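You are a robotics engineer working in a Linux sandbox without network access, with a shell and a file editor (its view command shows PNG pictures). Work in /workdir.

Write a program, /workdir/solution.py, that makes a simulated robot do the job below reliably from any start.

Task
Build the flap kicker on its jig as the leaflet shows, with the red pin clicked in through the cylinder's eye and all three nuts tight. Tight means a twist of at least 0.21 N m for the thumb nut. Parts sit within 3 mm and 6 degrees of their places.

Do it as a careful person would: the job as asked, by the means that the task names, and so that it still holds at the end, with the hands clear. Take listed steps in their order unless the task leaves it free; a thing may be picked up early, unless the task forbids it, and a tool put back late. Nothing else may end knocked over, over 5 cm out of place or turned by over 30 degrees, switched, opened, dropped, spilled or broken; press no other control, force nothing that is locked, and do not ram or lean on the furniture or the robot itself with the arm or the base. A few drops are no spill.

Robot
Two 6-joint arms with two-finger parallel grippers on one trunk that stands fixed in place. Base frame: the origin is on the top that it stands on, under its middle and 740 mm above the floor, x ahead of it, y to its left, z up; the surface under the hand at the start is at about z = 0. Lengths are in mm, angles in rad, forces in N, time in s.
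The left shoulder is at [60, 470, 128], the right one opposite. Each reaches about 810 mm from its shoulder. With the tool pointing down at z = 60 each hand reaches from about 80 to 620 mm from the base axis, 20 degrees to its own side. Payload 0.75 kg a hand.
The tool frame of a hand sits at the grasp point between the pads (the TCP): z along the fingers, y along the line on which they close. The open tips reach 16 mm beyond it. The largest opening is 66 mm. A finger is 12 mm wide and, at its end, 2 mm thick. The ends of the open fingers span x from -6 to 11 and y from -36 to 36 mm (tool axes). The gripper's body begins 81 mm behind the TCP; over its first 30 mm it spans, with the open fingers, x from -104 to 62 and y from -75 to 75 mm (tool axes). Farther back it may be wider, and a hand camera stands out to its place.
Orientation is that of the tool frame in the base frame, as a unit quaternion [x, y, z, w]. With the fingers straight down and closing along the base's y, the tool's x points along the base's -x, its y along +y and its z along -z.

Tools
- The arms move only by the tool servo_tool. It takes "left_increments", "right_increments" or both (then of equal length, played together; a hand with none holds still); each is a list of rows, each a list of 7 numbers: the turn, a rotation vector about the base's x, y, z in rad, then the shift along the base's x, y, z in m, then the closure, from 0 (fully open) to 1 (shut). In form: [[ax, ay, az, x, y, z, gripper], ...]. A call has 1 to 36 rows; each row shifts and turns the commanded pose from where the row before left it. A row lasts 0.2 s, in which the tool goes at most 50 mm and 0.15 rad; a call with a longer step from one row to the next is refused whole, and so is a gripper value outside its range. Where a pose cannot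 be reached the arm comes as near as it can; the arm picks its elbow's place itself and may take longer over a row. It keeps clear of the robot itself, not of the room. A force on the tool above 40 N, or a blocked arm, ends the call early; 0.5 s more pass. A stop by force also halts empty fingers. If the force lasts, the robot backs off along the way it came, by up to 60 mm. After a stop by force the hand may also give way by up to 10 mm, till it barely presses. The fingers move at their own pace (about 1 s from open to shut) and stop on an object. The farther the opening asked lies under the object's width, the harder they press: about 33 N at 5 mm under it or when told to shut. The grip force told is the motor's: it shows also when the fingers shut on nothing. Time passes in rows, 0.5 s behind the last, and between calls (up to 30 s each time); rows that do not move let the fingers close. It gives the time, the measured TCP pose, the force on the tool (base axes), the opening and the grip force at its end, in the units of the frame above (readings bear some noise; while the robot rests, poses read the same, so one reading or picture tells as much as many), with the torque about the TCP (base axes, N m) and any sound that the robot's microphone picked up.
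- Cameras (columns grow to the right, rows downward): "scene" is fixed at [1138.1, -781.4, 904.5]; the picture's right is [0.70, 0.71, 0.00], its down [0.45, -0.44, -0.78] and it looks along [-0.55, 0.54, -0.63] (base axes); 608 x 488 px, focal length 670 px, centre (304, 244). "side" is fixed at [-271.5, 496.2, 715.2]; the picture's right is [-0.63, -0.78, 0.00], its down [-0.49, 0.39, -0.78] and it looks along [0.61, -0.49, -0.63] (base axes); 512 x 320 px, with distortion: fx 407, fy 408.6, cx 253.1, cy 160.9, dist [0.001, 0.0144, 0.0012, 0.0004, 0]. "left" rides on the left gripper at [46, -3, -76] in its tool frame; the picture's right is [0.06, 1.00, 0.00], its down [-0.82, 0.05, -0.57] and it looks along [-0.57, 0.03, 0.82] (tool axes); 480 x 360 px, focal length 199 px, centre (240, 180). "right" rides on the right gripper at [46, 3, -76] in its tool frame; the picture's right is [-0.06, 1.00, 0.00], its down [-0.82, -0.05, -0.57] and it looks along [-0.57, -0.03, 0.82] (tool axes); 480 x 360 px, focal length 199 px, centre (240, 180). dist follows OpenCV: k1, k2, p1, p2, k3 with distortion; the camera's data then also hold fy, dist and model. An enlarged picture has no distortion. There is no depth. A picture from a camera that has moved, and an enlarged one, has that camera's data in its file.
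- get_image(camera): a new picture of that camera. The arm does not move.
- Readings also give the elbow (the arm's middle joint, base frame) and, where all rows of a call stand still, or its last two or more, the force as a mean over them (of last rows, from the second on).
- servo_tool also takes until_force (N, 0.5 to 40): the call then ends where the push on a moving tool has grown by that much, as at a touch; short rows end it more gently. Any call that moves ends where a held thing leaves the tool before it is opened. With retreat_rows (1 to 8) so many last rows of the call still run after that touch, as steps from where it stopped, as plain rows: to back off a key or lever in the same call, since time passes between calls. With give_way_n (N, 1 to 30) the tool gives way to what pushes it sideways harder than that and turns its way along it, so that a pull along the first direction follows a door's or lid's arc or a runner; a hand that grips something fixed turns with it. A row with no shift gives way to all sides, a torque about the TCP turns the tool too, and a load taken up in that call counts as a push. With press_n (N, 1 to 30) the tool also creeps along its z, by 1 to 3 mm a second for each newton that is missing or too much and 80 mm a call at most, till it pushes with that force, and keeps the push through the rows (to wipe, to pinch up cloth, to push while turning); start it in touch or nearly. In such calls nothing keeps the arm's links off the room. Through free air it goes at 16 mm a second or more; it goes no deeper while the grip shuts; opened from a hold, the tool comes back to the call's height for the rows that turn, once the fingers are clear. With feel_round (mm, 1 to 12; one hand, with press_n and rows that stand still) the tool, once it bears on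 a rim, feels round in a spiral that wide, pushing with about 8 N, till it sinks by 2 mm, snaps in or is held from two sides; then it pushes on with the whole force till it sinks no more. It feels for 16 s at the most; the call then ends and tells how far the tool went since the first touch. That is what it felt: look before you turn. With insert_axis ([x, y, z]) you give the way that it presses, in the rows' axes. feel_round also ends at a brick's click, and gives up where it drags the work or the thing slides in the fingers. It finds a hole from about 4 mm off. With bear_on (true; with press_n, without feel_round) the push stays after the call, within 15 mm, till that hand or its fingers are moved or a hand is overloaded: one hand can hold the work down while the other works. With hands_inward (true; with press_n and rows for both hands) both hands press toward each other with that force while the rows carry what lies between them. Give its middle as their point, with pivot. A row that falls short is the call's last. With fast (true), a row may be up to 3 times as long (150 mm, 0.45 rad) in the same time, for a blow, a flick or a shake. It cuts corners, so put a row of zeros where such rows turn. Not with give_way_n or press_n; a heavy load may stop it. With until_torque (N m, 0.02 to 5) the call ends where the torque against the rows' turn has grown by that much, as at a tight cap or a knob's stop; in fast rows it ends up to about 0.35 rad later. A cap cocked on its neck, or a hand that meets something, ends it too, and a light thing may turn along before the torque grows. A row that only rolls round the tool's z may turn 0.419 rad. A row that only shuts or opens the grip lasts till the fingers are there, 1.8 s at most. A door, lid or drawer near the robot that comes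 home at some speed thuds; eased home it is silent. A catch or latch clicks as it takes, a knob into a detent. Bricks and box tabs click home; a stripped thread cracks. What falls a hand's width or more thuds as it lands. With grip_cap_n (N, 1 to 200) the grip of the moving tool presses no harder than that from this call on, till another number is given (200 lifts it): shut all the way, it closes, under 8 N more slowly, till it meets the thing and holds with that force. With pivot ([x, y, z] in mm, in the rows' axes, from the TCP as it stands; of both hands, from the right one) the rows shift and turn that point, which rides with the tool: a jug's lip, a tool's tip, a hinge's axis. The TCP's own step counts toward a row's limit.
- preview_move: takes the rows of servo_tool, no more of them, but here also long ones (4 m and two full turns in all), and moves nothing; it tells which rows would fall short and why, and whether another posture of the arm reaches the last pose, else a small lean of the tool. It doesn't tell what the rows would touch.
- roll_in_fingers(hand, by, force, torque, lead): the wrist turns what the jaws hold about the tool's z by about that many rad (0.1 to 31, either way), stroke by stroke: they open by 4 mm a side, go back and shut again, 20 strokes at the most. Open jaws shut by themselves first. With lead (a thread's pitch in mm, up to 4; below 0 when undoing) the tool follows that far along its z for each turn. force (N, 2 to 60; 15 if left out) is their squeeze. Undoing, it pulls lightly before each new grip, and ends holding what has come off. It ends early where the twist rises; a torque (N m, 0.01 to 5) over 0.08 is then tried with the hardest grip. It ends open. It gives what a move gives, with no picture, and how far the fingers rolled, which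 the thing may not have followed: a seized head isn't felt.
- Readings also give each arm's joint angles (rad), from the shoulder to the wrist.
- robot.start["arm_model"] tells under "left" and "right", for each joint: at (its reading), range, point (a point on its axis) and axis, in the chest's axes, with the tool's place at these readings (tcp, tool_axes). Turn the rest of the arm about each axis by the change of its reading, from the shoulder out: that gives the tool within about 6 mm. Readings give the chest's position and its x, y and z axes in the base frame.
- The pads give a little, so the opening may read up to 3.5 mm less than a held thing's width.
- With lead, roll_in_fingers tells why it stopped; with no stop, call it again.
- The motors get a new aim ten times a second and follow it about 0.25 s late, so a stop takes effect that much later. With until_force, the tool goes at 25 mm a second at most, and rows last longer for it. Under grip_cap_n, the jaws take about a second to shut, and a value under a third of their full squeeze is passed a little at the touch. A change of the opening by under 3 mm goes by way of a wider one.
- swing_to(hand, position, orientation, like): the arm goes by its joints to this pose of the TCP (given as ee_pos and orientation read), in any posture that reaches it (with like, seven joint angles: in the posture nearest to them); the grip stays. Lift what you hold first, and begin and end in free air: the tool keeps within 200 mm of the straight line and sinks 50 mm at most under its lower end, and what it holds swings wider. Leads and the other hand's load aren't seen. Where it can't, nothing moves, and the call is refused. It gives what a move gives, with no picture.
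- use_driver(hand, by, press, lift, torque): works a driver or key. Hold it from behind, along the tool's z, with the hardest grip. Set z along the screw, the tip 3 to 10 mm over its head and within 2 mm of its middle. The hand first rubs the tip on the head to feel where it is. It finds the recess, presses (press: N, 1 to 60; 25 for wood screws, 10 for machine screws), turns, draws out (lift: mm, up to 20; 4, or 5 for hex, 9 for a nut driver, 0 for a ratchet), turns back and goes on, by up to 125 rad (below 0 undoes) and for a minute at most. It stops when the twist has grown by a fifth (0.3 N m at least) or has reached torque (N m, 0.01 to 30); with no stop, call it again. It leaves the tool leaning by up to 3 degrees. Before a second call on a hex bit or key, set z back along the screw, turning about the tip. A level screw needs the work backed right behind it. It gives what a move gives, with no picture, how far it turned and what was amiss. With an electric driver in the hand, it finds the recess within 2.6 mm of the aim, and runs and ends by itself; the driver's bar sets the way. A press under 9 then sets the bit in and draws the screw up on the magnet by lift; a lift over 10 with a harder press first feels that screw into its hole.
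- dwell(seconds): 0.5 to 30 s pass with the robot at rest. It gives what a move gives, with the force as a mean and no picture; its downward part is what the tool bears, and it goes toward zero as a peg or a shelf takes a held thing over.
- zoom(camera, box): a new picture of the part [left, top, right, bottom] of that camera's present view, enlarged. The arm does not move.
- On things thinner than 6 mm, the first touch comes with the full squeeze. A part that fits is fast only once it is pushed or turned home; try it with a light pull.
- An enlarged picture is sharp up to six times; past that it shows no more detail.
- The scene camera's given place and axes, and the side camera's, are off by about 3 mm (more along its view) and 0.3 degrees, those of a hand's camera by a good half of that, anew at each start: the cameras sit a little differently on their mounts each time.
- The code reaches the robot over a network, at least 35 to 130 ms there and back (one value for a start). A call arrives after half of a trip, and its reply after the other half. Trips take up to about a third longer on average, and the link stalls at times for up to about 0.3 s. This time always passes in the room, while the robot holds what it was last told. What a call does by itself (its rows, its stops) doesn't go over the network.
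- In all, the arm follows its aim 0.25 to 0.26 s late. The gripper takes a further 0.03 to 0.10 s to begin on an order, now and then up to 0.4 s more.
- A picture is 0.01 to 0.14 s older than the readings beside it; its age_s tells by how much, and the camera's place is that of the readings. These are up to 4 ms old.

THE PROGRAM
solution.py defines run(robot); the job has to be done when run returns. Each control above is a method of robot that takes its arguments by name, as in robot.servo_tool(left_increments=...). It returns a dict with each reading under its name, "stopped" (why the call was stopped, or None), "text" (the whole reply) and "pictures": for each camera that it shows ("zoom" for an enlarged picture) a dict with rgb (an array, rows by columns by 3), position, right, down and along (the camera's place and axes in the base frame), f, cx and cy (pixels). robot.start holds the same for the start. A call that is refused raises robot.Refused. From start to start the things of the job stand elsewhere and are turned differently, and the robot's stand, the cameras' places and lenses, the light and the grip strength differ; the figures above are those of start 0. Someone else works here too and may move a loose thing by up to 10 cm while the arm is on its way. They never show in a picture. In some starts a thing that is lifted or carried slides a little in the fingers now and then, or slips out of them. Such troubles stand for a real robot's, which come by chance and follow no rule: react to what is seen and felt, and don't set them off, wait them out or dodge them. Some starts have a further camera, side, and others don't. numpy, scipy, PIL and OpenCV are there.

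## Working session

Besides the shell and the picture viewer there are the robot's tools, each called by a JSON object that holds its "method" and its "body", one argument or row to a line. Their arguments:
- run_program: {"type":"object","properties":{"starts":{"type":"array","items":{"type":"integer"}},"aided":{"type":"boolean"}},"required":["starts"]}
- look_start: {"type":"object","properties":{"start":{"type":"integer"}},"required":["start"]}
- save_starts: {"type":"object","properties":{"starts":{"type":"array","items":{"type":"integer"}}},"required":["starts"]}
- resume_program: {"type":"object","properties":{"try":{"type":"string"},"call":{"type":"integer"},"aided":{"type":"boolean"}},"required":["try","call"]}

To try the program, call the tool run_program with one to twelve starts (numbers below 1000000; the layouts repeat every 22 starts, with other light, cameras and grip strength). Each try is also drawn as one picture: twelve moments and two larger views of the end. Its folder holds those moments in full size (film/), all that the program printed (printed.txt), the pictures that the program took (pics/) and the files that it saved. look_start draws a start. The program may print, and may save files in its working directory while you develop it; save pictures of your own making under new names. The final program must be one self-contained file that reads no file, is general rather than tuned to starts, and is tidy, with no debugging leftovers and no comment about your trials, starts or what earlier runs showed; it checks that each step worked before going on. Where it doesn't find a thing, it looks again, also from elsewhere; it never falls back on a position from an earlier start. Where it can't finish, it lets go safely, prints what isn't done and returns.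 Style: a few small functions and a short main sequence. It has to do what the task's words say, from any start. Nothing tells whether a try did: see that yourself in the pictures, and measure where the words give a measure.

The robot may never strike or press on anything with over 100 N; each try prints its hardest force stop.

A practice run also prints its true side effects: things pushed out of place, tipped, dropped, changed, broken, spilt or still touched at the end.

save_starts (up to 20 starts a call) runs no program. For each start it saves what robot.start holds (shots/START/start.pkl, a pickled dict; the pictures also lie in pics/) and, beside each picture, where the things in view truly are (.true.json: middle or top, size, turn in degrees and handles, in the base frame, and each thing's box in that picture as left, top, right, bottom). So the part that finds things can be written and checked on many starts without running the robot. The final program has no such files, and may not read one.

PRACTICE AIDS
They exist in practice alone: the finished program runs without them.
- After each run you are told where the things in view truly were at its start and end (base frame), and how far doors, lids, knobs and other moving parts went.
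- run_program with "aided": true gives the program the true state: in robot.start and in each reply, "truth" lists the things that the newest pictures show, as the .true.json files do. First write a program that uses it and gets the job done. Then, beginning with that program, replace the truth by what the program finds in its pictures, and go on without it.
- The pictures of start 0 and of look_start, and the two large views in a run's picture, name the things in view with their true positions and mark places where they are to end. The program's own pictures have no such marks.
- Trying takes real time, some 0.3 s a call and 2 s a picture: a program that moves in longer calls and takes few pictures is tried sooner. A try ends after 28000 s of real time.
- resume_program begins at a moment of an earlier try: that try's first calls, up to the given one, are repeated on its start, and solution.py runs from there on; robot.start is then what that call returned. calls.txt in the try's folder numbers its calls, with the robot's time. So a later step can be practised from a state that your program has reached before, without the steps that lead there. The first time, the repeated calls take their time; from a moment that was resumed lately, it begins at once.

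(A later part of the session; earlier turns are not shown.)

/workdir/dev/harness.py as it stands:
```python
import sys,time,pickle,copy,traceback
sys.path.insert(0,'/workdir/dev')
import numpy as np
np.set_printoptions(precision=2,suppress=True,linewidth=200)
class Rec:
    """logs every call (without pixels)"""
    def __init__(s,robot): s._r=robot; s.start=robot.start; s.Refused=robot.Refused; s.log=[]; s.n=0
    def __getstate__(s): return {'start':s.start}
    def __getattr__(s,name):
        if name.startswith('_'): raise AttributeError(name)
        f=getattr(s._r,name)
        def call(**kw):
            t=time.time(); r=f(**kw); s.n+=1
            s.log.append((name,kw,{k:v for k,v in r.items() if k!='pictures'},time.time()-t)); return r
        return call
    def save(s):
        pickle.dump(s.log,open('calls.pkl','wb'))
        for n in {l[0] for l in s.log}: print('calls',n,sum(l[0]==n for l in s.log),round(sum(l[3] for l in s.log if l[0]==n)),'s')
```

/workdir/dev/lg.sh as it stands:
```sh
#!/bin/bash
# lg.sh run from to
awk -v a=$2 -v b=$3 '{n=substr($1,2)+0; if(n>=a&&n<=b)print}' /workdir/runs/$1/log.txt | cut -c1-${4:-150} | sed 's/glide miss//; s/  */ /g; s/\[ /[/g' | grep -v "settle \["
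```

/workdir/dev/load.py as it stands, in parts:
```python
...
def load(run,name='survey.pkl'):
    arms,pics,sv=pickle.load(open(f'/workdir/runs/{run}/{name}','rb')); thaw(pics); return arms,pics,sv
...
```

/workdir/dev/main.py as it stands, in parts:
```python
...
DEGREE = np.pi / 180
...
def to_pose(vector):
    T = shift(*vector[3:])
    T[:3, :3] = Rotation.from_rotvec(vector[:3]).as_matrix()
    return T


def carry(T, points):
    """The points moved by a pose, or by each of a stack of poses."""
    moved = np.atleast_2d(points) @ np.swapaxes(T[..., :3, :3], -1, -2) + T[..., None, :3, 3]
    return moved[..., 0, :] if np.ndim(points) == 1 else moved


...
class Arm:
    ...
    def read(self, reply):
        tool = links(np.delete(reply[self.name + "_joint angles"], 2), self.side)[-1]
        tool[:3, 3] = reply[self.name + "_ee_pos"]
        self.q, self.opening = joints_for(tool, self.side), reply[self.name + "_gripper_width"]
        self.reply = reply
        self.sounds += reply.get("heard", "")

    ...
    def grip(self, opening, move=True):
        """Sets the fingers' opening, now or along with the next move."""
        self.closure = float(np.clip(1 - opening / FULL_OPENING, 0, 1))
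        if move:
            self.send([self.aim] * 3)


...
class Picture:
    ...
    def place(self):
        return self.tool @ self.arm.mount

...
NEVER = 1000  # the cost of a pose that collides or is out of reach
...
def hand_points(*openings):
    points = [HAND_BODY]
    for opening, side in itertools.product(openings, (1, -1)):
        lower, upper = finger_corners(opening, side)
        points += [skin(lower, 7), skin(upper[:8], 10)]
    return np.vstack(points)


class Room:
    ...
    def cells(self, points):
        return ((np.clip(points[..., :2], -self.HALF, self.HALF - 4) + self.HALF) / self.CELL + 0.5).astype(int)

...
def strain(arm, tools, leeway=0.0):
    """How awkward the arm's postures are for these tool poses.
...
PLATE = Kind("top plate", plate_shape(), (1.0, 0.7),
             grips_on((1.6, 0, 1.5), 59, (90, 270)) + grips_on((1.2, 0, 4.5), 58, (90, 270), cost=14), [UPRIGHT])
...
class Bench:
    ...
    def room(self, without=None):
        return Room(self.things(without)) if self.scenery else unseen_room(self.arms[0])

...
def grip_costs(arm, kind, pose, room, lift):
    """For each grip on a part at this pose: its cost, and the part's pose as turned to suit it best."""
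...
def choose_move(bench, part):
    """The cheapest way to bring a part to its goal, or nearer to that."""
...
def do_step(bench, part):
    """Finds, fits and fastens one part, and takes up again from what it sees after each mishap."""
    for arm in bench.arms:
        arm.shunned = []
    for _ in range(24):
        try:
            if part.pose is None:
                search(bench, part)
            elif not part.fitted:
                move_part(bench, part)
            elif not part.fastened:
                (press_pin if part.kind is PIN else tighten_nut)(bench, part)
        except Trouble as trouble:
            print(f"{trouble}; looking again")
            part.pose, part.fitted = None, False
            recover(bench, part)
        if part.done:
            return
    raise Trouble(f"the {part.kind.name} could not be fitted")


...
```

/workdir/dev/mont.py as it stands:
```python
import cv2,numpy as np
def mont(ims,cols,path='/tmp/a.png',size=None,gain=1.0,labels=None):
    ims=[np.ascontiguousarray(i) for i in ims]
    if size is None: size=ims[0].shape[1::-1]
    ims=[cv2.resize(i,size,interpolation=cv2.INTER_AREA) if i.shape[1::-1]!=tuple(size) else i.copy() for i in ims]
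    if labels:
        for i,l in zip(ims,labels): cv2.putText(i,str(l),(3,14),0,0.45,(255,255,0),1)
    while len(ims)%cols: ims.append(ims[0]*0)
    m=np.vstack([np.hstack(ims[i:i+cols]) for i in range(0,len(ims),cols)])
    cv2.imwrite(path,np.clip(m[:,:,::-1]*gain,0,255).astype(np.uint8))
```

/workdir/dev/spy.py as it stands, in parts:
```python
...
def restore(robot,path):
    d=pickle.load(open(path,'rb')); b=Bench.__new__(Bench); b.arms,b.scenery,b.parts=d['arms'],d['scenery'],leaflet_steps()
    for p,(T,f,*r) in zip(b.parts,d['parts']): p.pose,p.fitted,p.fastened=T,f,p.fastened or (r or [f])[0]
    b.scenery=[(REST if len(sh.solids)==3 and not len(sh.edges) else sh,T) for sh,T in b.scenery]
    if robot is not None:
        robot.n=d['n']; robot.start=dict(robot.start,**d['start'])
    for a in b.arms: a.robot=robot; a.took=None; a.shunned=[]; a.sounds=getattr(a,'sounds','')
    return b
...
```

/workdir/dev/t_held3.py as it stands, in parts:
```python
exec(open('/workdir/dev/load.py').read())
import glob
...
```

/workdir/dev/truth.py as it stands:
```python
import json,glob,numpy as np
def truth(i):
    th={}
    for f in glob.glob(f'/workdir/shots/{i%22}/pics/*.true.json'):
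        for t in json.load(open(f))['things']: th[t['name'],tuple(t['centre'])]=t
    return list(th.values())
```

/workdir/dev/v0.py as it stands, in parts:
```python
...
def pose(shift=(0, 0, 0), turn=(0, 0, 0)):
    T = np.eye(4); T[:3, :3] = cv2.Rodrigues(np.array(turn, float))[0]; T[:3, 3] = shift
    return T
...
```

{"method": "run_program", "body": {
  "starts": [108,106,71,74,69,0,11,16],
  "aided": true
}}

```text
start 108: the program ran to its end; ended at 1884 s after 690 calls; force stops 0; side effects: none; picture: runs/038_start108/film.png
truly, at the start (base frame, mm): spacer sleeve middle [176.0, -559.0, 13.0], turned 33.0 degrees; spacer sleeve middle [204.0, -175.0, 13.0], turned -12.0 degrees; pivot bush middle [397.0, -406.0, 20.0], turned 105.0 degrees; flap finger middle [349.0, -531.0, 13.0], turned 69.0 degrees; nose roller middle [258.0, -427.0, 12.0], turned -37.0 degrees; air cylinder middle [499.0, -518.0, 18.0], turned -11.0 degrees; cheek plate middle [296.0, 99.0, 22.0], turned -16.0 degrees; lock pin middle [148.0, 279.0, 7.0], turned 116.0 degrees; thumb nut middle [544.0, 133.0, 9.0], turned -87.0 degrees; thumb nut middle [350.0, 323.0, 9.0], turned -125.0 degrees; thumb nut middle [518.0, 299.0, 9.0], turned 56.0 degrees; pin block middle [250.0, 235.0, 17.0], turned -90.0 degrees; leaflet middle [642.0, -144.0, 133.0], turned -82.0 degrees
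truly, at the end (base frame, mm): spacer sleeve middle [288.0, -74.0, 43.0], turned 124.0 degrees; spacer sleeve middle [266.0, -178.0, 43.0], turned -132.0 degrees; pivot bush middle [307.0, -28.0, 43.0], turned 151.0 degrees; flap finger middle [256.0, -236.0, 43.0], turned -69.0 degrees; nose roller middle [301.0, -276.0, 42.0], turned -7.0 degrees; air cylinder middle [336.0, -157.0, 48.0], turned -28.0 degrees; cheek plate middle [283.0, -130.0, 47.0], turned -141.0 degrees; lock pin middle [148.0, 279.0, 7.0], turned 116.0 degrees; thumb nut middle [544.0, 133.0, 9.0], turned -87.0 degrees; thumb nut middle [350.0, 323.0, 9.0], turned -125.0 degrees; thumb nut middle [518.0, 299.0, 9.0], turned 56.0 degrees; pin block middle [250.0, 235.0, 17.0], turned -90.0 degrees; plywood rest middle [297.0, 102.0, 9.0], turned -106.0 degrees; leaflet middle [642.0, -144.0, 133.0], turned -82.0 degrees
ep(bench,part)
                                    ~~~~~~~~~~~~^^^^^^^^^^^^
  File "/workdir/dev/spy.py", line 18, in g
    r=f(*a,**k)
  File "/workdir/dev/main.py", line 1649, in do_step
    raise Trouble(f"the {part.kind.name} could not be fitted")
main.Trouble: the top plate could not be fitted

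calls 690 t 1884.1

start 106: the program ran to its end; ended at 330 s after 221 calls; force stops 0; side effects: none; picture: runs/038_start106/film.png
truly, at the start (base frame, mm): spacer sleeve middle [127.0, -133.0, 13.0], turned -154.0 degrees; spacer sleeve middle [482.0, -482.0, 13.0], turned 9.0 degrees; pivot bush middle [193.0, -304.0, 20.0], turned -26.0 degrees; flap finger middle [259.0, -491.0, 13.0], turned -37.0 degrees; nose roller middle [455.0, -391.0, 12.0], turned -36.0 degrees; air cylinder middle [361.0, -422.0, 18.0], turned -80.0 degrees; cheek plate middle [302.0, 106.0, 22.0], turned 2.0 degrees; lock pin middle [429.0, 310.0, 7.0], turned -160.0 degrees; thumb nut middle [366.0, 323.0, 9.0], turned -2.0 degrees; thumb nut middle [545.0, 268.0, 9.0], turned 176.0 degrees; thumb nut middle [364.0, 202.0, 9.0], turned -95.0 degrees; plywood rest middle [302.0, 109.0, 9.0], turned -88.0 degrees; pin block middle [250.0, 235.0, 17.0], turned -90.0 degrees; leaflet middle [629.0, -202.0, 133.0], turned -88.0 degrees
truly, at the end (base frame, mm): spacer sleeve middle [265.0, -178.0, 43.0], turned -168.0 degrees; spacer sleeve middle [288.0, -74.0, 43.0], turned 99.0 degrees; pivot bush middle [307.0, -29.0, 43.0], turned 31.0 degrees; flap finger middle [256.0, -236.0, 43.0], turned -70.0 degrees; nose roller middle [301.0, -276.0, 42.0], turned -52.0 degrees; air cylinder middle [336.0, -156.0, 47.0], turned -28.0 degrees; cheek plate middle [378.0, 17.0, 22.0], turned -51.0 degrees; lock pin middle [429.0, 310.0, 7.0], turned -160.0 degrees; thumb nut middle [366.0, 323.0, 9.0], turned -2.0 degrees; thumb nut middle [545.0, 268.0, 9.0], turned 176.0 degrees; thumb nut middle [364.0, 202.0, 9.0], turned -95.0 degrees; pin block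 middle [250.0, 235.0, 17.0], turned -90.0 degrees; plywood rest middle [302.0, 110.0, 9.0], turned -88.0 degrees; leaflet middle [629.0, -202.0, 133.0], turned -88.0 degrees
calls 221 t 330.4

start 71: the program ran to its end; ended at 623 s after 349 calls; force stops 0; side effects: none; picture: runs/038_start71/film.png
truly, at the start (base frame, mm): spacer sleeve middle [163.0, -28.0, 13.0], turned -103.0 degrees; spacer sleeve middle [223.0, -444.0, 13.0], turned 44.0 degrees; pivot bush middle [272.0, -320.0, 20.0], turned 36.0 degrees; flap finger middle [454.0, -426.0, 13.0], turned 147.0 degrees; nose roller middle [91.0, -213.0, 12.0], turned -50.0 degrees; air cylinder middle [427.0, -253.0, 18.0], turned 48.0 degrees; cheek plate middle [316.0, 130.0, 22.0], turned 4.0 degrees; lock pin middle [55.0, 122.0, 7.0], turned 126.0 degrees; thumb nut middle [341.0, 277.0, 9.0], turned -163.0 degrees; thumb nut middle [460.0, -94.0, 9.0], turned 157.0 degrees; thumb nut middle [145.0, 361.0, 9.0], turned 84.0 degrees; plywood rest middle [315.0, 133.0, 9.0], turned -86.0 degrees; pin block middle [200.0, 285.0, 17.0], turned -90.0 degrees; leaflet middle [623.0, -173.0, 133.0], turned -91.0 degrees
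truly, at the end (base frame, mm): spacer sleeve middle [237.0, -24.0, 43.0], turned -109.0 degrees; spacer sleeve middle [215.0, -128.0, 43.0], turned 91.0 degrees; pivot bush middle [257.0, 22.0, 43.0], turned 36.0 degrees; flap finger middle [205.0, -185.0, 43.0], turned -70.0 degrees; nose roller middle [250.0, -226.0, 42.0], turned -80.0 degrees; air cylinder middle [287.0, -107.0, 47.0], turned -28.0 degrees; cheek plate middle [232.0, -100.0, 60.0], turned -90.0 degrees; lock pin middle [55.0, 122.0, 7.0], turned 126.0 degrees; thumb nut middle [341.0, 277.0, 9.0], turned -163.0 degrees; thumb nut middle [460.0, -94.0, 9.0], turned 157.0 degrees; thumb nut middle [145.0, 361.0, 9.0], turned 84.0 degrees; plywood rest middle [315.0, 134.0, 9.0], turned -86.0 degrees; pin block middle [200.0, 285.0, 17.0], turned -90.0 degrees; leaflet middle [623.0, -173.0, 133.0], turned -91.0 degrees
calls 349 t 623.2

start 74: the program ran to its end; ended at 692 s after 328 calls; force stops 0; side effects: none; picture: runs/038_start74/film.png
truly, at the start (base frame, mm): spacer sleeve middle [448.0, -152.0, 13.0], turned -164.0 degrees; spacer sleeve middle [372.0, -276.0, 13.0], turned -113.0 degrees; pivot bush middle [272.0, -431.0, 20.0], turned 23.0 degrees; flap finger middle [458.0, -338.0, 13.0], turned -102.0 degrees; nose roller middle [71.0, -320.0, 12.0], turned -155.0 degrees; air cylinder middle [190.0, -119.0, 18.0], turned 111.0 degrees; cheek plate middle [239.0, 170.0, 22.0], turned 18.0 degrees; lock pin middle [496.0, 90.0, 7.0], turned -146.0 degrees; thumb nut middle [466.0, 271.0, 9.0], turned -170.0 degrees; thumb nut middle [149.0, 343.0, 9.0], turned -109.0 degrees; thumb nut middle [619.0, 254.0, 9.0], turned -95.0 degrees; plywood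 rest middle [238.0, 173.0, 9.0], turned -72.0 degrees; pin block middle [250.0, 335.0, 17.0], turned -90.0 degrees; leaflet middle [670.0, -95.0, 133.0], turned -88.0 degrees
truly, at the end (base frame, mm): spacer sleeve middle [265.0, -78.0, 43.0], turned -102.0 degrees; spacer sleeve middle [288.0, 26.0, 43.0], turned -85.0 degrees; pivot bush middle [308.0, 72.0, 43.0], turned 77.0 degrees; flap finger middle [256.0, -136.0, 43.0], turned -69.0 degrees; nose roller middle [301.0, -176.0, 42.0], turned 175.0 degrees; air cylinder middle [337.0, -57.0, 47.0], turned -28.0 degrees; cheek plate middle [282.0, -51.0, 60.0], turned -90.0 degrees; lock pin middle [496.0, 90.0, 7.0], turned -146.0 degrees; thumb nut middle [466.0, 271.0, 9.0], turned -170.0 degrees; thumb nut middle [149.0, 343.0, 9.0], turned -109.0 degrees; thumb nut middle [619.0, 254.0, 9.0], turned -95.0 degrees; plywood rest middle [239.0, 174.0, 9.0], turned -72.0 degrees; pin block middle [250.0, 335.0, 17.0], turned -90.0 degrees; leaflet middle [670.0, -95.0, 133.0], turned -88.0 degrees
calls 328 t 691.6

start 69: the program ran to its end; ended at 509 s after 285 calls; force stops 0; side effects: none; picture: runs/038_start69/film.png
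truly, at the start (base frame, mm): spacer sleeve middle [146.0, 21.0, 13.0], turned -172.0 degrees; spacer sleeve middle [58.0, -276.0, 13.0], turned 93.0 degrees; pivot bush middle [181.0, -73.0, 20.0], turned 18.0 degrees; flap finger middle [142.0, 105.0, 13.0], turned -104.0 degrees; nose roller middle [181.0, -288.0, 12.0], turned -143.0 degrees; air cylinder middle [373.0, -212.0, 18.0], turned -90.0 degrees; cheek plate middle [386.0, 273.0, 22.0], turned 0.0 degrees; lock pin middle [319.0, 444.0, 7.0], turned 152.0 degrees; thumb nut middle [107.0, 189.0, 9.0], turned -151.0 degrees; thumb nut middle [206.0, 178.0, 9.0], turned -29.0 degrees; thumb nut middle [483.0, 142.0, 9.0], turned 161.0 degrees; plywood rest middle [386.0, 276.0, 9.0], turned -90.0 degrees; pin block middle [250.0, 435.0, 17.0], turned -90.0 degrees; leaflet middle [651.0, -22.0, 133.0], turned -83.0 degrees
truly, at the end (base frame, mm): spacer sleeve middle [288.0, 126.0, 43.0], turned -96.0 degrees; spacer sleeve middle [265.0, 22.0, 43.0], turned 62.0 degrees; pivot bush middle [308.0, 172.0, 43.0], turned -13.0 degrees; flap finger middle [256.0, -36.0, 43.0], turned -70.0 degrees; nose roller middle [300.0, -76.0, 42.0], turned -143.0 degrees; air cylinder middle [337.0, 44.0, 47.0], turned -28.0 degrees; cheek plate middle [282.0, 50.0, 60.0], turned -90.0 degrees; lock pin middle [319.0, 444.0, 7.0], turned 152.0 degrees; thumb nut middle [107.0, 189.0, 9.0], turned -151.0 degrees; thumb nut middle [206.0, 178.0, 9.0], turned -29.0 degrees; thumb nut middle [483.0, 142.0, 9.0], turned 161.0 degrees; plywood rest middle [386.0, 276.0, 9.0], turned -90.0 degrees; pin block middle [250.0, 435.0, 17.0], turned -90.0 degrees; leaflet middle [651.0, -22.0, 133.0], turned -83.0 degrees
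calls 285 t 508.9

start 0: the program ran to its end; ended at 511 s after 298 calls; force stops 0; side effects: none; picture: runs/038_start0/film.png
truly, at the start (base frame, mm): spacer sleeve middle [448.0, -145.0, 13.0], turned 173.0 degrees; spacer sleeve middle [135.0, -118.0, 13.0], turned -51.0 degrees; pivot bush middle [495.0, -140.0, 20.0], turned 172.0 degrees; flap finger middle [128.0, -6.0, 13.0], turned -96.0 degrees; nose roller middle [146.0, -204.0, 12.0], turned 41.0 degrees; air cylinder middle [514.0, -401.0, 18.0], turned 169.0 degrees; cheek plate middle [291.0, 195.0, 22.0], turned 4.0 degrees; lock pin middle [502.0, 240.0, 7.0], turned -80.0 degrees; thumb nut middle [511.0, 24.0, 9.0], turned 174.0 degrees; thumb nut middle [398.0, 325.0, 9.0], turned -69.0 degrees; thumb nut middle [315.0, 300.0, 9.0], turned -60.0 degrees; plywood rest middle [290.0, 198.0, 9.0], turned -86.0 degrees; pin block middle [250.0, 335.0, 17.0], turned -90.0 degrees; leaflet middle [681.0, -7.0, 133.0], turned -89.0 degrees
truly, at the end (base frame, mm): spacer sleeve middle [265.0, -78.0, 43.0], turned -126.0 degrees; spacer sleeve middle [288.0, 26.0, 43.0], turned -66.0 degrees; pivot bush middle [308.0, 72.0, 43.0], turned -129.0 degrees; flap finger middle [256.0, -135.0, 43.0], turned -71.0 degrees; nose roller middle [301.0, -176.0, 42.0], turned 11.0 degrees; air cylinder middle [337.0, -57.0, 47.0], turned -28.0 degrees; cheek plate middle [283.0, -50.0, 60.0], turned -90.0 degrees; lock pin middle [502.0, 240.0, 7.0], turned -80.0 degrees; thumb nut middle [511.0, 24.0, 9.0], turned 174.0 degrees; thumb nut middle [398.0, 325.0, 9.0], turned -69.0 degrees; thumb nut middle [315.0, 300.0, 9.0], turned -60.0 degrees; plywood rest middle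 [290.0, 198.0, 9.0], turned -86.0 degrees; pin block middle [250.0, 335.0, 17.0], turned -90.0 degrees; leaflet middle [681.0, -7.0, 133.0], turned -89.0 degrees
calls 298 t 511.0

start 11: the program ran to its end; ended at 1224 s after 533 calls; force stops 0; side effects: none; picture: runs/038_start11/film.png
truly, at the start (base frame, mm): spacer sleeve middle [323.0, -182.0, 13.0], turned -21.0 degrees; spacer sleeve middle [301.0, -238.0, 13.0], turned -108.0 degrees; pivot bush middle [374.0, -283.0, 20.0], turned 17.0 degrees; flap finger middle [456.0, -15.0, 13.0], turned 3.0 degrees; nose roller middle [127.0, -118.0, 12.0], turned 6.0 degrees; air cylinder middle [190.0, -87.0, 18.0], turned 96.0 degrees; cheek plate middle [335.0, 312.0, 22.0], turned 0.0 degrees; lock pin middle [87.0, 199.0, 7.0], turned -2.0 degrees; thumb nut middle [214.0, 87.0, 9.0], turned 140.0 degrees; thumb nut middle [429.0, 410.0, 9.0], turned -66.0 degrees; thumb nut middle [487.0, 172.0, 9.0], turned -19.0 degrees; plywood rest middle [335.0, 315.0, 9.0], turned -90.0 degrees; pin block middle [250.0, 435.0, 17.0], turned -90.0 degrees; leaflet middle [652.0, 72.0, 133.0], turned -90.0 degrees
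truly, at the end (base frame, mm): spacer sleeve middle [265.0, 22.0, 43.0], turned 6.0 degrees; spacer sleeve middle [287.0, 126.0, 43.0], turned -138.0 degrees; pivot bush middle [93.0, 221.0, 17.0], turned 21.0 degrees; flap finger middle [256.0, -36.0, 43.0], turned -70.0 degrees; nose roller middle [301.0, -76.0, 42.0], turned 22.0 degrees; air cylinder middle [336.0, 43.0, 47.0], turned -28.0 degrees; cheek plate middle [390.0, 217.0, 16.0], turned -50.0 degrees; lock pin middle [54.0, 207.0, 7.0], turned -45.0 degrees; thumb nut middle [214.0, 87.0, 9.0], turned 140.0 degrees; thumb nut middle [429.0, 410.0, 9.0], turned -66.0 degrees; thumb nut middle [489.0, 173.0, 9.0], turned -13.0 degrees; plywood rest middle [335.0, 315.0, 9.0], turned -90.0 degrees; leaflet middle [652.0, 72.0, 133.0], turned -90.0 degrees; pin block middle [250.0, 435.0, 17.0], turned -90.0 degrees
calls 533 t 1223.8

start 16: the program ran to its end; ended at 2801 s after 1036 calls; force stops 0; side effects: none; picture: runs/038_start16/film.png
truly, at the start (base frame, mm): spacer sleeve middle [302.0, -287.0, 13.0], turned 12.0 degrees; spacer sleeve middle [141.0, -116.0, 13.0], turned 109.0 degrees; pivot bush middle [314.0, -402.0, 20.0], turned -72.0 degrees; flap finger middle [429.0, -157.0, 13.0], turned -123.0 degrees; nose roller middle [251.0, -438.0, 12.0], turned -4.0 degrees; air cylinder middle [434.0, -304.0, 18.0], turned -121.0 degrees; cheek plate middle [298.0, 130.0, 22.0], turned -10.0 degrees; lock pin middle [364.0, 260.0, 7.0], turned -162.0 degrees; thumb nut middle [194.0, 359.0, 9.0], turned 43.0 degrees; thumb nut middle [469.0, 297.0, 9.0], turned 142.0 degrees; thumb nut middle [128.0, 251.0, 9.0], turned 142.0 degrees; plywood rest middle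 [299.0, 133.0, 9.0], turned -100.0 degrees; leaflet middle [623.0, -46.0, 133.0], turned -87.0 degrees; pin block middle [200.0, 285.0, 17.0], turned -90.0 degrees
truly, at the end (base frame, mm): spacer sleeve middle [215.0, -128.0, 43.0], turned -15.0 degrees; spacer sleeve middle [237.0, -24.0, 43.0], turned 154.0 degrees; pivot bush middle [262.0, 38.0, 46.0], turned -14.0 degrees; flap finger middle [205.0, -185.0, 43.0], turned -71.0 degrees; nose roller middle [250.0, -226.0, 42.0], turned 41.0 degrees; air cylinder middle [287.0, -106.0, 47.0], turned -28.0 degrees; cheek plate middle [358.0, 75.0, 16.0], turned -90.0 degrees; lock pin middle [364.0, 260.0, 7.0], turned -162.0 degrees; thumb nut middle [194.0, 359.0, 9.0], turned 43.0 degrees; thumb nut middle [469.0, 297.0, 9.0], turned 142.0 degrees; thumb nut middle [128.0, 251.0, 9.0], turned 142.0 degrees; pin block middle [200.0, 285.0, 17.0], turned -90.0 degrees; plywood rest middle [304.0, 135.0, 9.0], turned -101.0 degrees; leaflet middle [623.0, -46.0, 133.0], turned -87.0 degrees
ep(bench,part)
                                    ~~~~~~~~~~~~^^^^^^^^^^^^
  File "/workdir/dev/spy.py", line 18, in g
    r=f(*a,**k)
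  File "/workdir/dev/main.py", line 1649, in do_step
    raise Trouble(f"the {part.kind.name} could not be fitted")
main.Trouble: the top plate could not be fitted

calls 1036 t 2801.4
```

```bash
cd /workdir; for s in 108 106 11 16 71 74 69 0; do echo == $s; n=$(grep "CHECKPOINT 6" runs/038_start$s/log.txt | sed 's/\[//; s/ .*//'); dev/lg.sh 038_start$s $n 9999 200 | grep "DROP\|TRUE\|MOVE\|PRINT\|SEEN\|SEATED\|FIND (" | sed 's/array(//g; s/)//g; s/\. / /g; s/\.\]/]/g; s/\.,/,/g; s/ t[0-9]*\]/]/; s/; looking again//; s/PRINT //' | cut -c1-125 | head -22; done
```

```text
== 108
[207] SEATED True 0.0
[207] MOVE top plate left w 59 tilt 25 25 [33 223 18] [0 0 56] True
[218] DROP 6 0.7 [17 63 109]
[223] the top plate is not in the fingers as it should be
[227] TRUE [([25, 17, 46], -141.0, 18]
[231] SEATED False None
[239] FIND (1.36, [9, 40, 49], [-0.28, 0.08, 0.96]
[242] FIND (1.37, [11, 42, 52], [-0.29, 0.09, 0.95]
[242] SEEN [29 20 52] rot [12.16 13.55 -50 ] xyz [10.98 41.78 52.27]
[242] no hand can bring the top plate to its place
[246] TRUE [([25, 17, 46], -141.0, 18]
[248] SEATED False None
[263] FIND (1.29, [8, 41, 49], [-0.25, 0.07, 0.97]
[266] FIND (1.3, [12, 41, 49], [-0.16, 0.06, 0.98]
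[266] SEEN [29 19 52] rot [7.17 7.36 -50.27] xyz [11.63 41.19 48.99]
[266] no hand can bring the top plate to its place
[270] TRUE [([25, 17, 46], -141.0, 18]
[272] SEATED False None
[279] FIND (1.23, [9, 40, 49], [-0.29, 0.08, 0.95]
[283] FIND (1.14, [12, 42, 50], [-0.29, 0.09, 0.95]
[286] FIND (1.27, [11, 39, 49], [-0.29, 0.09, 0.95]
[290] FIND (1.15, [11, 42, 50], [-0.29, 0.09, 0.95]
== 106
[201] SEATED True 0.0
[201] MOVE top plate right w 59 tilt 20 20 [48 229 18] [0 0 56] True
[210] DROP 6 0.54 [34 122 110]
[215] the top plate is not in the fingers as it should be
[219] TRUE [([128, 166, 20], -51.0, 14]
[221] SEATED True 0.0
[221] SEEN [27 0 64] rot [0 0 0] xyz [0 0 56]
== 11
[226] SEATED True 0.0
[226] MOVE top plate left w 59 tilt 5 5 [79 237 18] [0 0 56] True
[234] DROP 6 0.52 [64 112 112]
[239] the top plate is not in the fingers as it should be
[243] TRUE [([132, 163, 16], -50.0, 0]
[245] SEATED False None
[248] FIND (1.38, [0, 1, 20], [0.1 , -0.04, 0.99]
[251] FIND (1.23, [1, -2, 26], [0, 0, 1]
[254] FIND (1.44, [114, 149, 11], [-0, -0, 1]
[257] FIND (1.53, [113, 149, 12], [-0, 0, 1]
[257] SEEN [134 167 20] rot [-0 0.01 40.18] xyz [113.41 149.29 11.94]
[257] no hand can bring the top plate to its place
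[261] TRUE [([132, 163, 16], -50.0, 0]
[263] SEATED False -9.1
[263] SEEN [26 -2 55] rot [-0.1 0.04 -0.21] xyz [-1.06 -1.87 46.91]
[263] MOVE top plate left w 59 tilt 20 20 [-1 -2 47] [0 0 56] True
[265] the top plate is not where it was
[269] TRUE [([132, 163, 16], -50.0, 0]
[271] SEATED False None
[274] FIND (1.42, [1, -1, 17], [0, 0, 1]
[277] FIND (1.34, [1, 0, 25], [0, -0, 1]
[277] SEEN [28 0 33] rot [-0.07 -0.05 0.16] xyz [1.03 0.03 25.38]
== 16
[228] SEATED True 0.0
[228] MOVE top plate left w 59 tilt 10 10 [90 204 18] [0 0 56] True
[238] DROP 6 0.48 [64 94 112]
[243] the top plate is not in the fingers as it should be
[247] TRUE [([146, 179, 15], -90.0, 3]
[251] SEATED False None
[254] FIND (1.26, [-0, -1, 21], [-0.05, -0.02, 1 ]
[257] FIND (1.32, [-0, 0, 22], [-0.01, 0 , 1 ]
[257] SEEN [28 0 30] rot [0.14 0.81 0.12] xyz [-0.05 0.33 22.34]
[257] no hand can bring the top plate to its place
[261] TRUE [([146, 179, 15], -90.0, 3]
[263] SEATED False None
[266] FIND (1.23, [-1, -2, 16], [0.03, -0.01, 1 ]
[269] FIND (1.19, [-0, 1, 23], [-0.01, 0 , 1 ]
[272] FIND (1.16, [-1, -4, 20], [-0.06, -0.02, 1 ]
[275] FIND (1.23, [0, -0, 25], [0, -0, 1]
[278] FIND (1.21, [-3, -2, 20], [0.01, -0.01, 1 ]
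[281] FIND (1.24, [0, 0, 22], [0, -0, 1]
[290] FIND (1.33, [125, 174, 10], [0, -0, 1]
[305] FIND (1.41, [126, 176, 12], [-0.01, -0.04, 1 ]
[337] SEEN [28 0 30] rot [-0.09 -0.04 0.15] xyz [0.33 0.35 22.26]
[337] no hand can bring the top plate to its place
== 71
[233] SEATED True 0.0
[233] MOVE top plate left w 59 tilt 10 10 [112 204 18] [0 0 56] True
[243] DROP 6 0.46 [80 100 114]
[248] the top plate is not in the fingers as it should be
[252] TRUE [([123, 171, 23], -62.0, 14]
[256] SEATED False None
[259] FIND (1.34, [1, 2, 20], [-0.04, -0.04, 1 ]
[262] FIND (1.33, [-0, 1, 21], [-0.01, 0 , 1 ]
[262] SEEN [27 1 29] rot [0.16 0.62 0.08] xyz [-0.32 0.71 21.49]
[262] no hand can bring the top plate to its place
[266] TRUE [([123, 171, 23], -62.0, 14]
[268] SEATED False None
[278] FIND (1.17, [-2, -2, 21], [0.02, -0.01, 1 ]
[282] FIND (1.17, [1, 0, 21], [0.02, -0.01, 1 ]
[291] FIND (1.45, [98, 156, 23], [-0.26, -0.01, 0.97]
[294] FIND (1.44, [102, 156, 25], [-0.21, -0.03, 0.98]
[294] SEEN [127 170 27] rot [-4.7 11.62 28.18] xyz [101.66 155.97 24.63]
[294] MOVE top plate left w 58 tilt 12 0 [102 156 25] [-79 41 0] False
[311] MOVE top plate right w 58 tilt 5 5 [-79 41 0] [0 0 56] True
[349] SEATED True 0.0
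== 74
[202] SEATED True 0.0
[202] MOVE top plate left w 59 tilt 0 0 [-7 195 18] [0 0 56] True
[212] DROP 6 0.45 [7 98 111]
[217] the top plate is not in the fingers as it should be
[221] TRUE [([-33, 80, 43], 134.0, 20]
[225] SEATED False None
[228] FIND (1.26, [-6, 101, 47], [-0.3 , 0.18, 0.94]
[234] FIND (1.25, [-7, 100, 46], [-0.3 , 0.18, 0.94]
[239] FIND (1.27, [-7, 97, 43], [-0.26, 0.17, 0.95]
[245] FIND (1.13, [-6, 100, 42], [-0.26, 0.17, 0.95]
[254] FIND (1.29, [-8, 100, 47], [-0.31, 0.18, 0.93]
[258] FIND (1.25, [-6, 98, 47], [-0.31, 0.18, 0.93]
[301] SEEN [-27 78 46] rot [26.39 -3.22 -131.9 ] xyz [-6.4 98.32 47.46]
[301] MOVE top plate left w 59 tilt 19 5 [-6 98 47] [0 0 56] True
[328] SEATED True 0.0
== 69
[207] SEATED True 0.0
[207] MOVE top plate left w 59 tilt 0 0 [130 196 18] [0 0 56] True
[217] DROP 6 0.81 [37 30 112]
[222] the top plate is not in the fingers as it should be
[226] TRUE [([100, 77, 46], -94.0, 14]
[228] SEATED False None
[243] FIND (1.29, [-2, -1, 22], [-0.02, -0 , 1 ]
[248] FIND (1.28, [-0, 1, 21], [-0.03, 0.02, 1 ]
[257] FIND (1.35, [81, 73, 39], [-0.01, -0.23, 0.97]
[262] FIND (1.31, [82, 71, 43], [-0.01, -0.23, 0.97]
[262] SEEN [110 71 50] rot [-13.55 1.15 -3.79] xyz [82.42 71.23 42.84]
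[262] MOVE top plate left w 59 tilt 39 25 [82 71 43] [0 0 56] True
[285] SEATED True 0.0
== 0
[203] SEATED True 0.0
[203] MOVE top plate left w 59 tilt 5 5 [39 218 18] [0 0 56] True
[213] DROP 6 0.41 [41 122 112]
[218] the top plate is not in the fingers as it should be
[222] TRUE [([95, 186, 23], -49.0, 15]
[226] SEATED False None
[229] FIND (1.32, [1, -0, 21], [-0.03, -0.01, 1 ]
[233] FIND (1.32, [1, -0, 21], [-0.03, -0.01, 1 ]
[233] SEEN [28 -0 29] rot [-0.78 1.77 -0.13] xyz [0.65 -0.16 21.43]
[233] no hand can bring the top plate to its place
[237] TRUE [([95, 186, 23], -49.0, 15]
[239] SEATED False None
[243] FIND (1.31, [5, 4, 11], [0, -0, 1]
[246] FIND (1.19, [-0, -1, 21], [0.01, 0 , 1 ]
[252] FIND (1.16, [2, -1, 23], [-0.02, -0.02, 1 ]
[255] FIND (1.18, [0, 0, 24], [-0.05, 0 , 1 ]
[260] FIND (1.43, [75, 175, 25], [-0.27, -0.01, 0.96]
[263] FIND (1.44, [75, 173, 27], [-0.27, -0.01, 0.96]
[263] SEEN [96 192 27] rot [-6.22 15.05 40.74] xyz [74.56 172.96 26.77]
[263] MOVE top plate left w 59 tilt 22 15 [75 173 27] [0 0 56] True
[298] SEATED True 0.0
```

```bash
cd /workdir; dev/lg.sh 038_start106 219 222 150; ls runs/038_start106/v022* runs/038_start108/v02[34]* runs/038_start11/v025*; cat dev/m.py; python dev/m.py 038_start106 2 'v0221*' ; cp /tmp/a.png /tmp/b.png; python - <<'E'
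import cv2,glob,numpy as np
fs=glob.glob('/workdir/runs/038_start106/v0221*')[:1]+glob.glob('/workdir/runs/038_start108/v0241*find*')[:1]+glob.glob('/workdir/runs/038_start11/v0256*find*')[:1]+glob.glob('/workdir/runs/038_start16/v0289*find*')[:1]
print(fs)
ims=[cv2.resize(cv2.imread(f),(560,420)) for f in fs]
while len(ims)<4: ims.append(0*ims[0])
cv2.imwrite('/tmp/a.png',np.vstack([np.hstack(ims[:2]),np.hstack(ims[2:])]))
E
```

```text
[219 t328] TRUE [(array([128., 166., 20.]), -51.0, 14)]
[221 t330] <genexpr> found 0.72 rot [-0.61 0.07 0.03] xyz [0.45 -0.74 -3.26]
[221 t330] SEATED True 0.0
[221 t330] SEEN [27. 0. 64.] rot [0. 0. 0.] xyz [0. 0. 56.]
runs/038_start106/v0221_<genexpr>.jpg
runs/038_start108/v0231_<genexpr>.jpg
runs/038_start108/v0233_find.jpg
runs/038_start108/v0234_see_loose.jpg
runs/038_start108/v0234_see_loose2.jpg
runs/038_start108/v0235_see_loose.jpg
runs/038_start108/v0235_see_loose2.jpg
runs/038_start108/v0236_see_loose.jpg
runs/038_start108/v0236_see_loose2.jpg
runs/038_start108/v0238_find.jpg
runs/038_start108/v0239_see_loose.jpg
runs/038_start108/v0239_see_loose2.jpg
runs/038_start108/v0241_find.jpg
runs/038_start108/v0242_see_loose.jpg
runs/038_start108/v0242_see_loose2.jpg
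runs/038_start108/v0248_<genexpr>.jpg
runs/038_start11/v0250_find.jpg
runs/038_start11/v0251_see_loose.jpg
runs/038_start11/v0253_find.jpg
runs/038_start11/v0254_see_loose.jpg
runs/038_start11/v0256_find.jpg
runs/038_start11/v0257_see_loose.jpg
import sys,cv2; sys.path.insert(0,'/workdir/dev')
from mont import mont
import glob
# m.py run cols pat1 pat2...
run,cols=sys.argv[1],int(sys.argv[2]); fs=[f for p in sys.argv[3:] for f in sorted(glob.glob(f'/workdir/runs/{run}/{p}'))]
mont([cv2.imread(f)[...,::-1] for f in fs],cols,size=(480,360) if cols<4 else (360,270),labels=[f.split('/')[-1] for f in fs])
['/workdir/runs/038_start106/v0221_<genexpr>.jpg', '/workdir/runs/038_start108/v0241_find.jpg', '/workdir/runs/038_start11/v0256_find.jpg', '/workdir/runs/038_start16/v0289_find.jpg']
```

View /tmp/a.png

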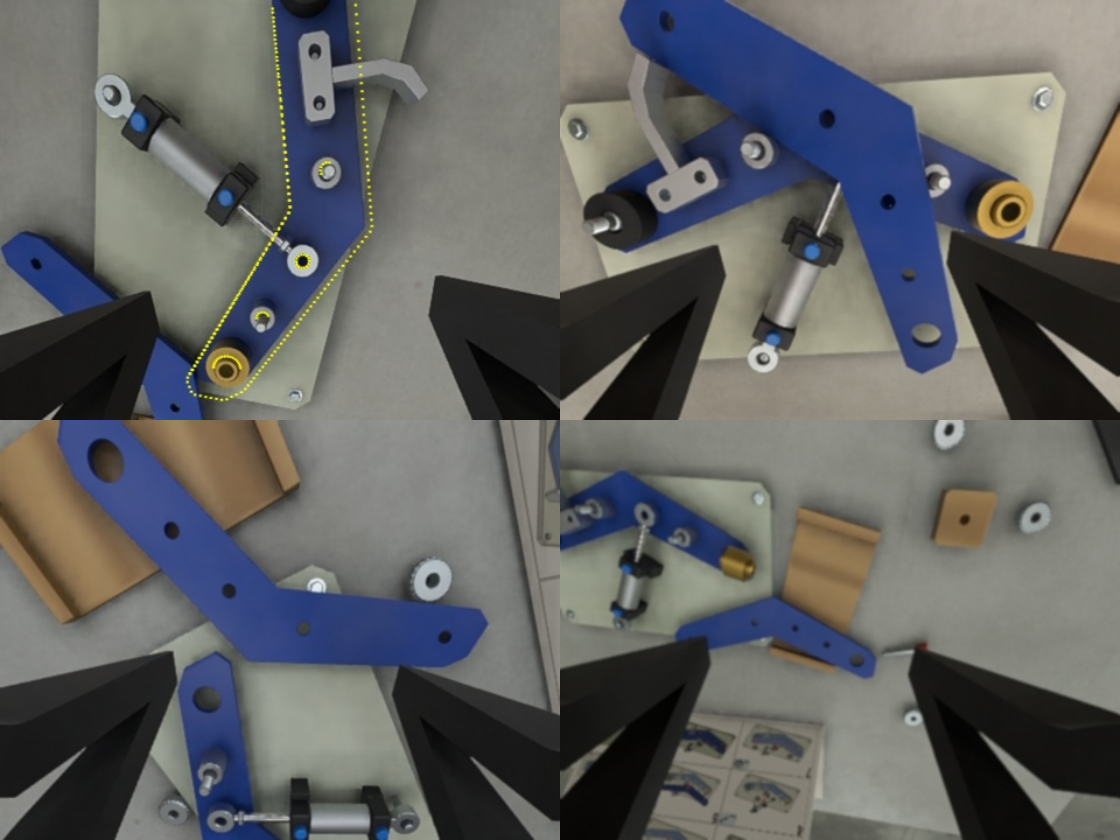

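```bash
cd /workdir; cat > dev/t_pl3.py <<'E'
exec(open('/workdir/dev/load.py').read())
import spy
def tilt(T): return np.arccos(np.clip(-T[2,2],-1,1))*57.3
CASES=[('038_start11',[0,0,40.18,113.4,149.3,11.94]),('038_start108',[12.16,13.55,-50,11,41.8,50]),('038_start16',[2.3,-.6,0,126,176,12]),('038_start71',[-4.7,11.62,28.18,101.66,155.97,24.63]),('038_start74',[26.39,-3.22,-131.9,-6.4,98.32,47.46]),('038_start69',[-13.55,1.15,-3.79,82.42,71.23,42.84]),('038_start0',[-6.22,15.05,40.74,74.56,172.96,26.77]),('038_start106',[-4.7,12,39,106,150,22])]
for run,v in CASES:
    b=spy.restore(None,f'/workdir/runs/{run}/ck6.pkl'); p=b.parts[6]; p.pose=to_pose(np.r_[np.array(v[:3])*DEGREE,v[3:]]); room=b.room(p); s=run[4:]+' '
    for arm in b.arms:
        take,_=grip_costs(arm,PLATE,p.pose,room,40); k=take.argmin(); g=PLATE.grips[k]; s+=f'| {arm.name[0]} {take[k]:.0f} '
        tools=np.array([p.pose@g.tool for g in PLATE.grips]); ok=(-tools[:,2,2]>0.5)&(strain(arm,tools)<NEVER)
        if ok.any() and take[k]>NEVER:
            best=None
            for j in np.flatnonzero(ok):
                g=PLATE.grips[j]; P=carry(tools[j],hand_points(g.width,g.opening)); d=room.maps[0,room.cells(P)@(1000,1)]-P[:,2]; i=d.argmax()
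                if best is None or d[i]<best[0]: best=(d[i].round(1),P[i].round(),round(tilt(tools[j])))
            s+=str(best)
    try:
        m=choose_move(b,p); s+=f' => {m.arm.name} w{m.grip.width} tilt {tilt(m.pose@m.grip.tool):.0f} final {m.final} {m.place[:3,3].round()}'
    except Trouble as e: s+=' => FAIL'
    print(s.replace('array','').replace('np.float64',''))
E
OMP_NUM_THREADS=1 python dev/t_pl3.py; grep -h "plate" shots/0/pics/*scene*.true.json shots/0/*.true.json 2>/dev/null | head -3 | cut -c1-300
```

```text
start11 | r 10000 | l 1003 ((1.9), ([140., 167.,  12.]), 20) => FAIL
start108 | r 1005 ((7.6), ([34., 16., 41.]), 34)| l 10002  => FAIL
start16 | r 17 | l 16  => right w58 tilt 12 final True [ 0.  0. 56.]
start71 | r 1009 ((1.1), ([ 79., 140.,  31.]), 22)| l 17  => left w58 tilt 12 final False [-79.  41.   0.]
start74 | r 3 | l 3  => right w59 tilt 18 final True [ 0.  0. 56.]
start69 | r 19 | l 13  => left w59 tilt 39 final True [ 0.  0. 56.]
start0 | r 10002 | l 7  => left w59 tilt 22 final True [ 0.  0. 56.]
start106 | r 1010 ((0.7), ([ 80., 131.,  31.]), 27)| l 1008 ((1.9), ([ 82., 137.,  30.]), 13) => FAIL
{"time_s": 0.0, "things": [{"name": "spacer sleeve", "centre": [448.0, -145.0, 13.0], "size": [19.0, 18.0, 26.0], "yaw": 173.0, "tilt": 0, "foot_top_z": [0.0, 26.0], "box": [278, 290, 288, 306]}, {"name": "spacer sleeve", "centre": [135.0, -118.0, 13.0], "size": [19.0, 18.0, 26.0], "yaw": -51.0, "ti
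```

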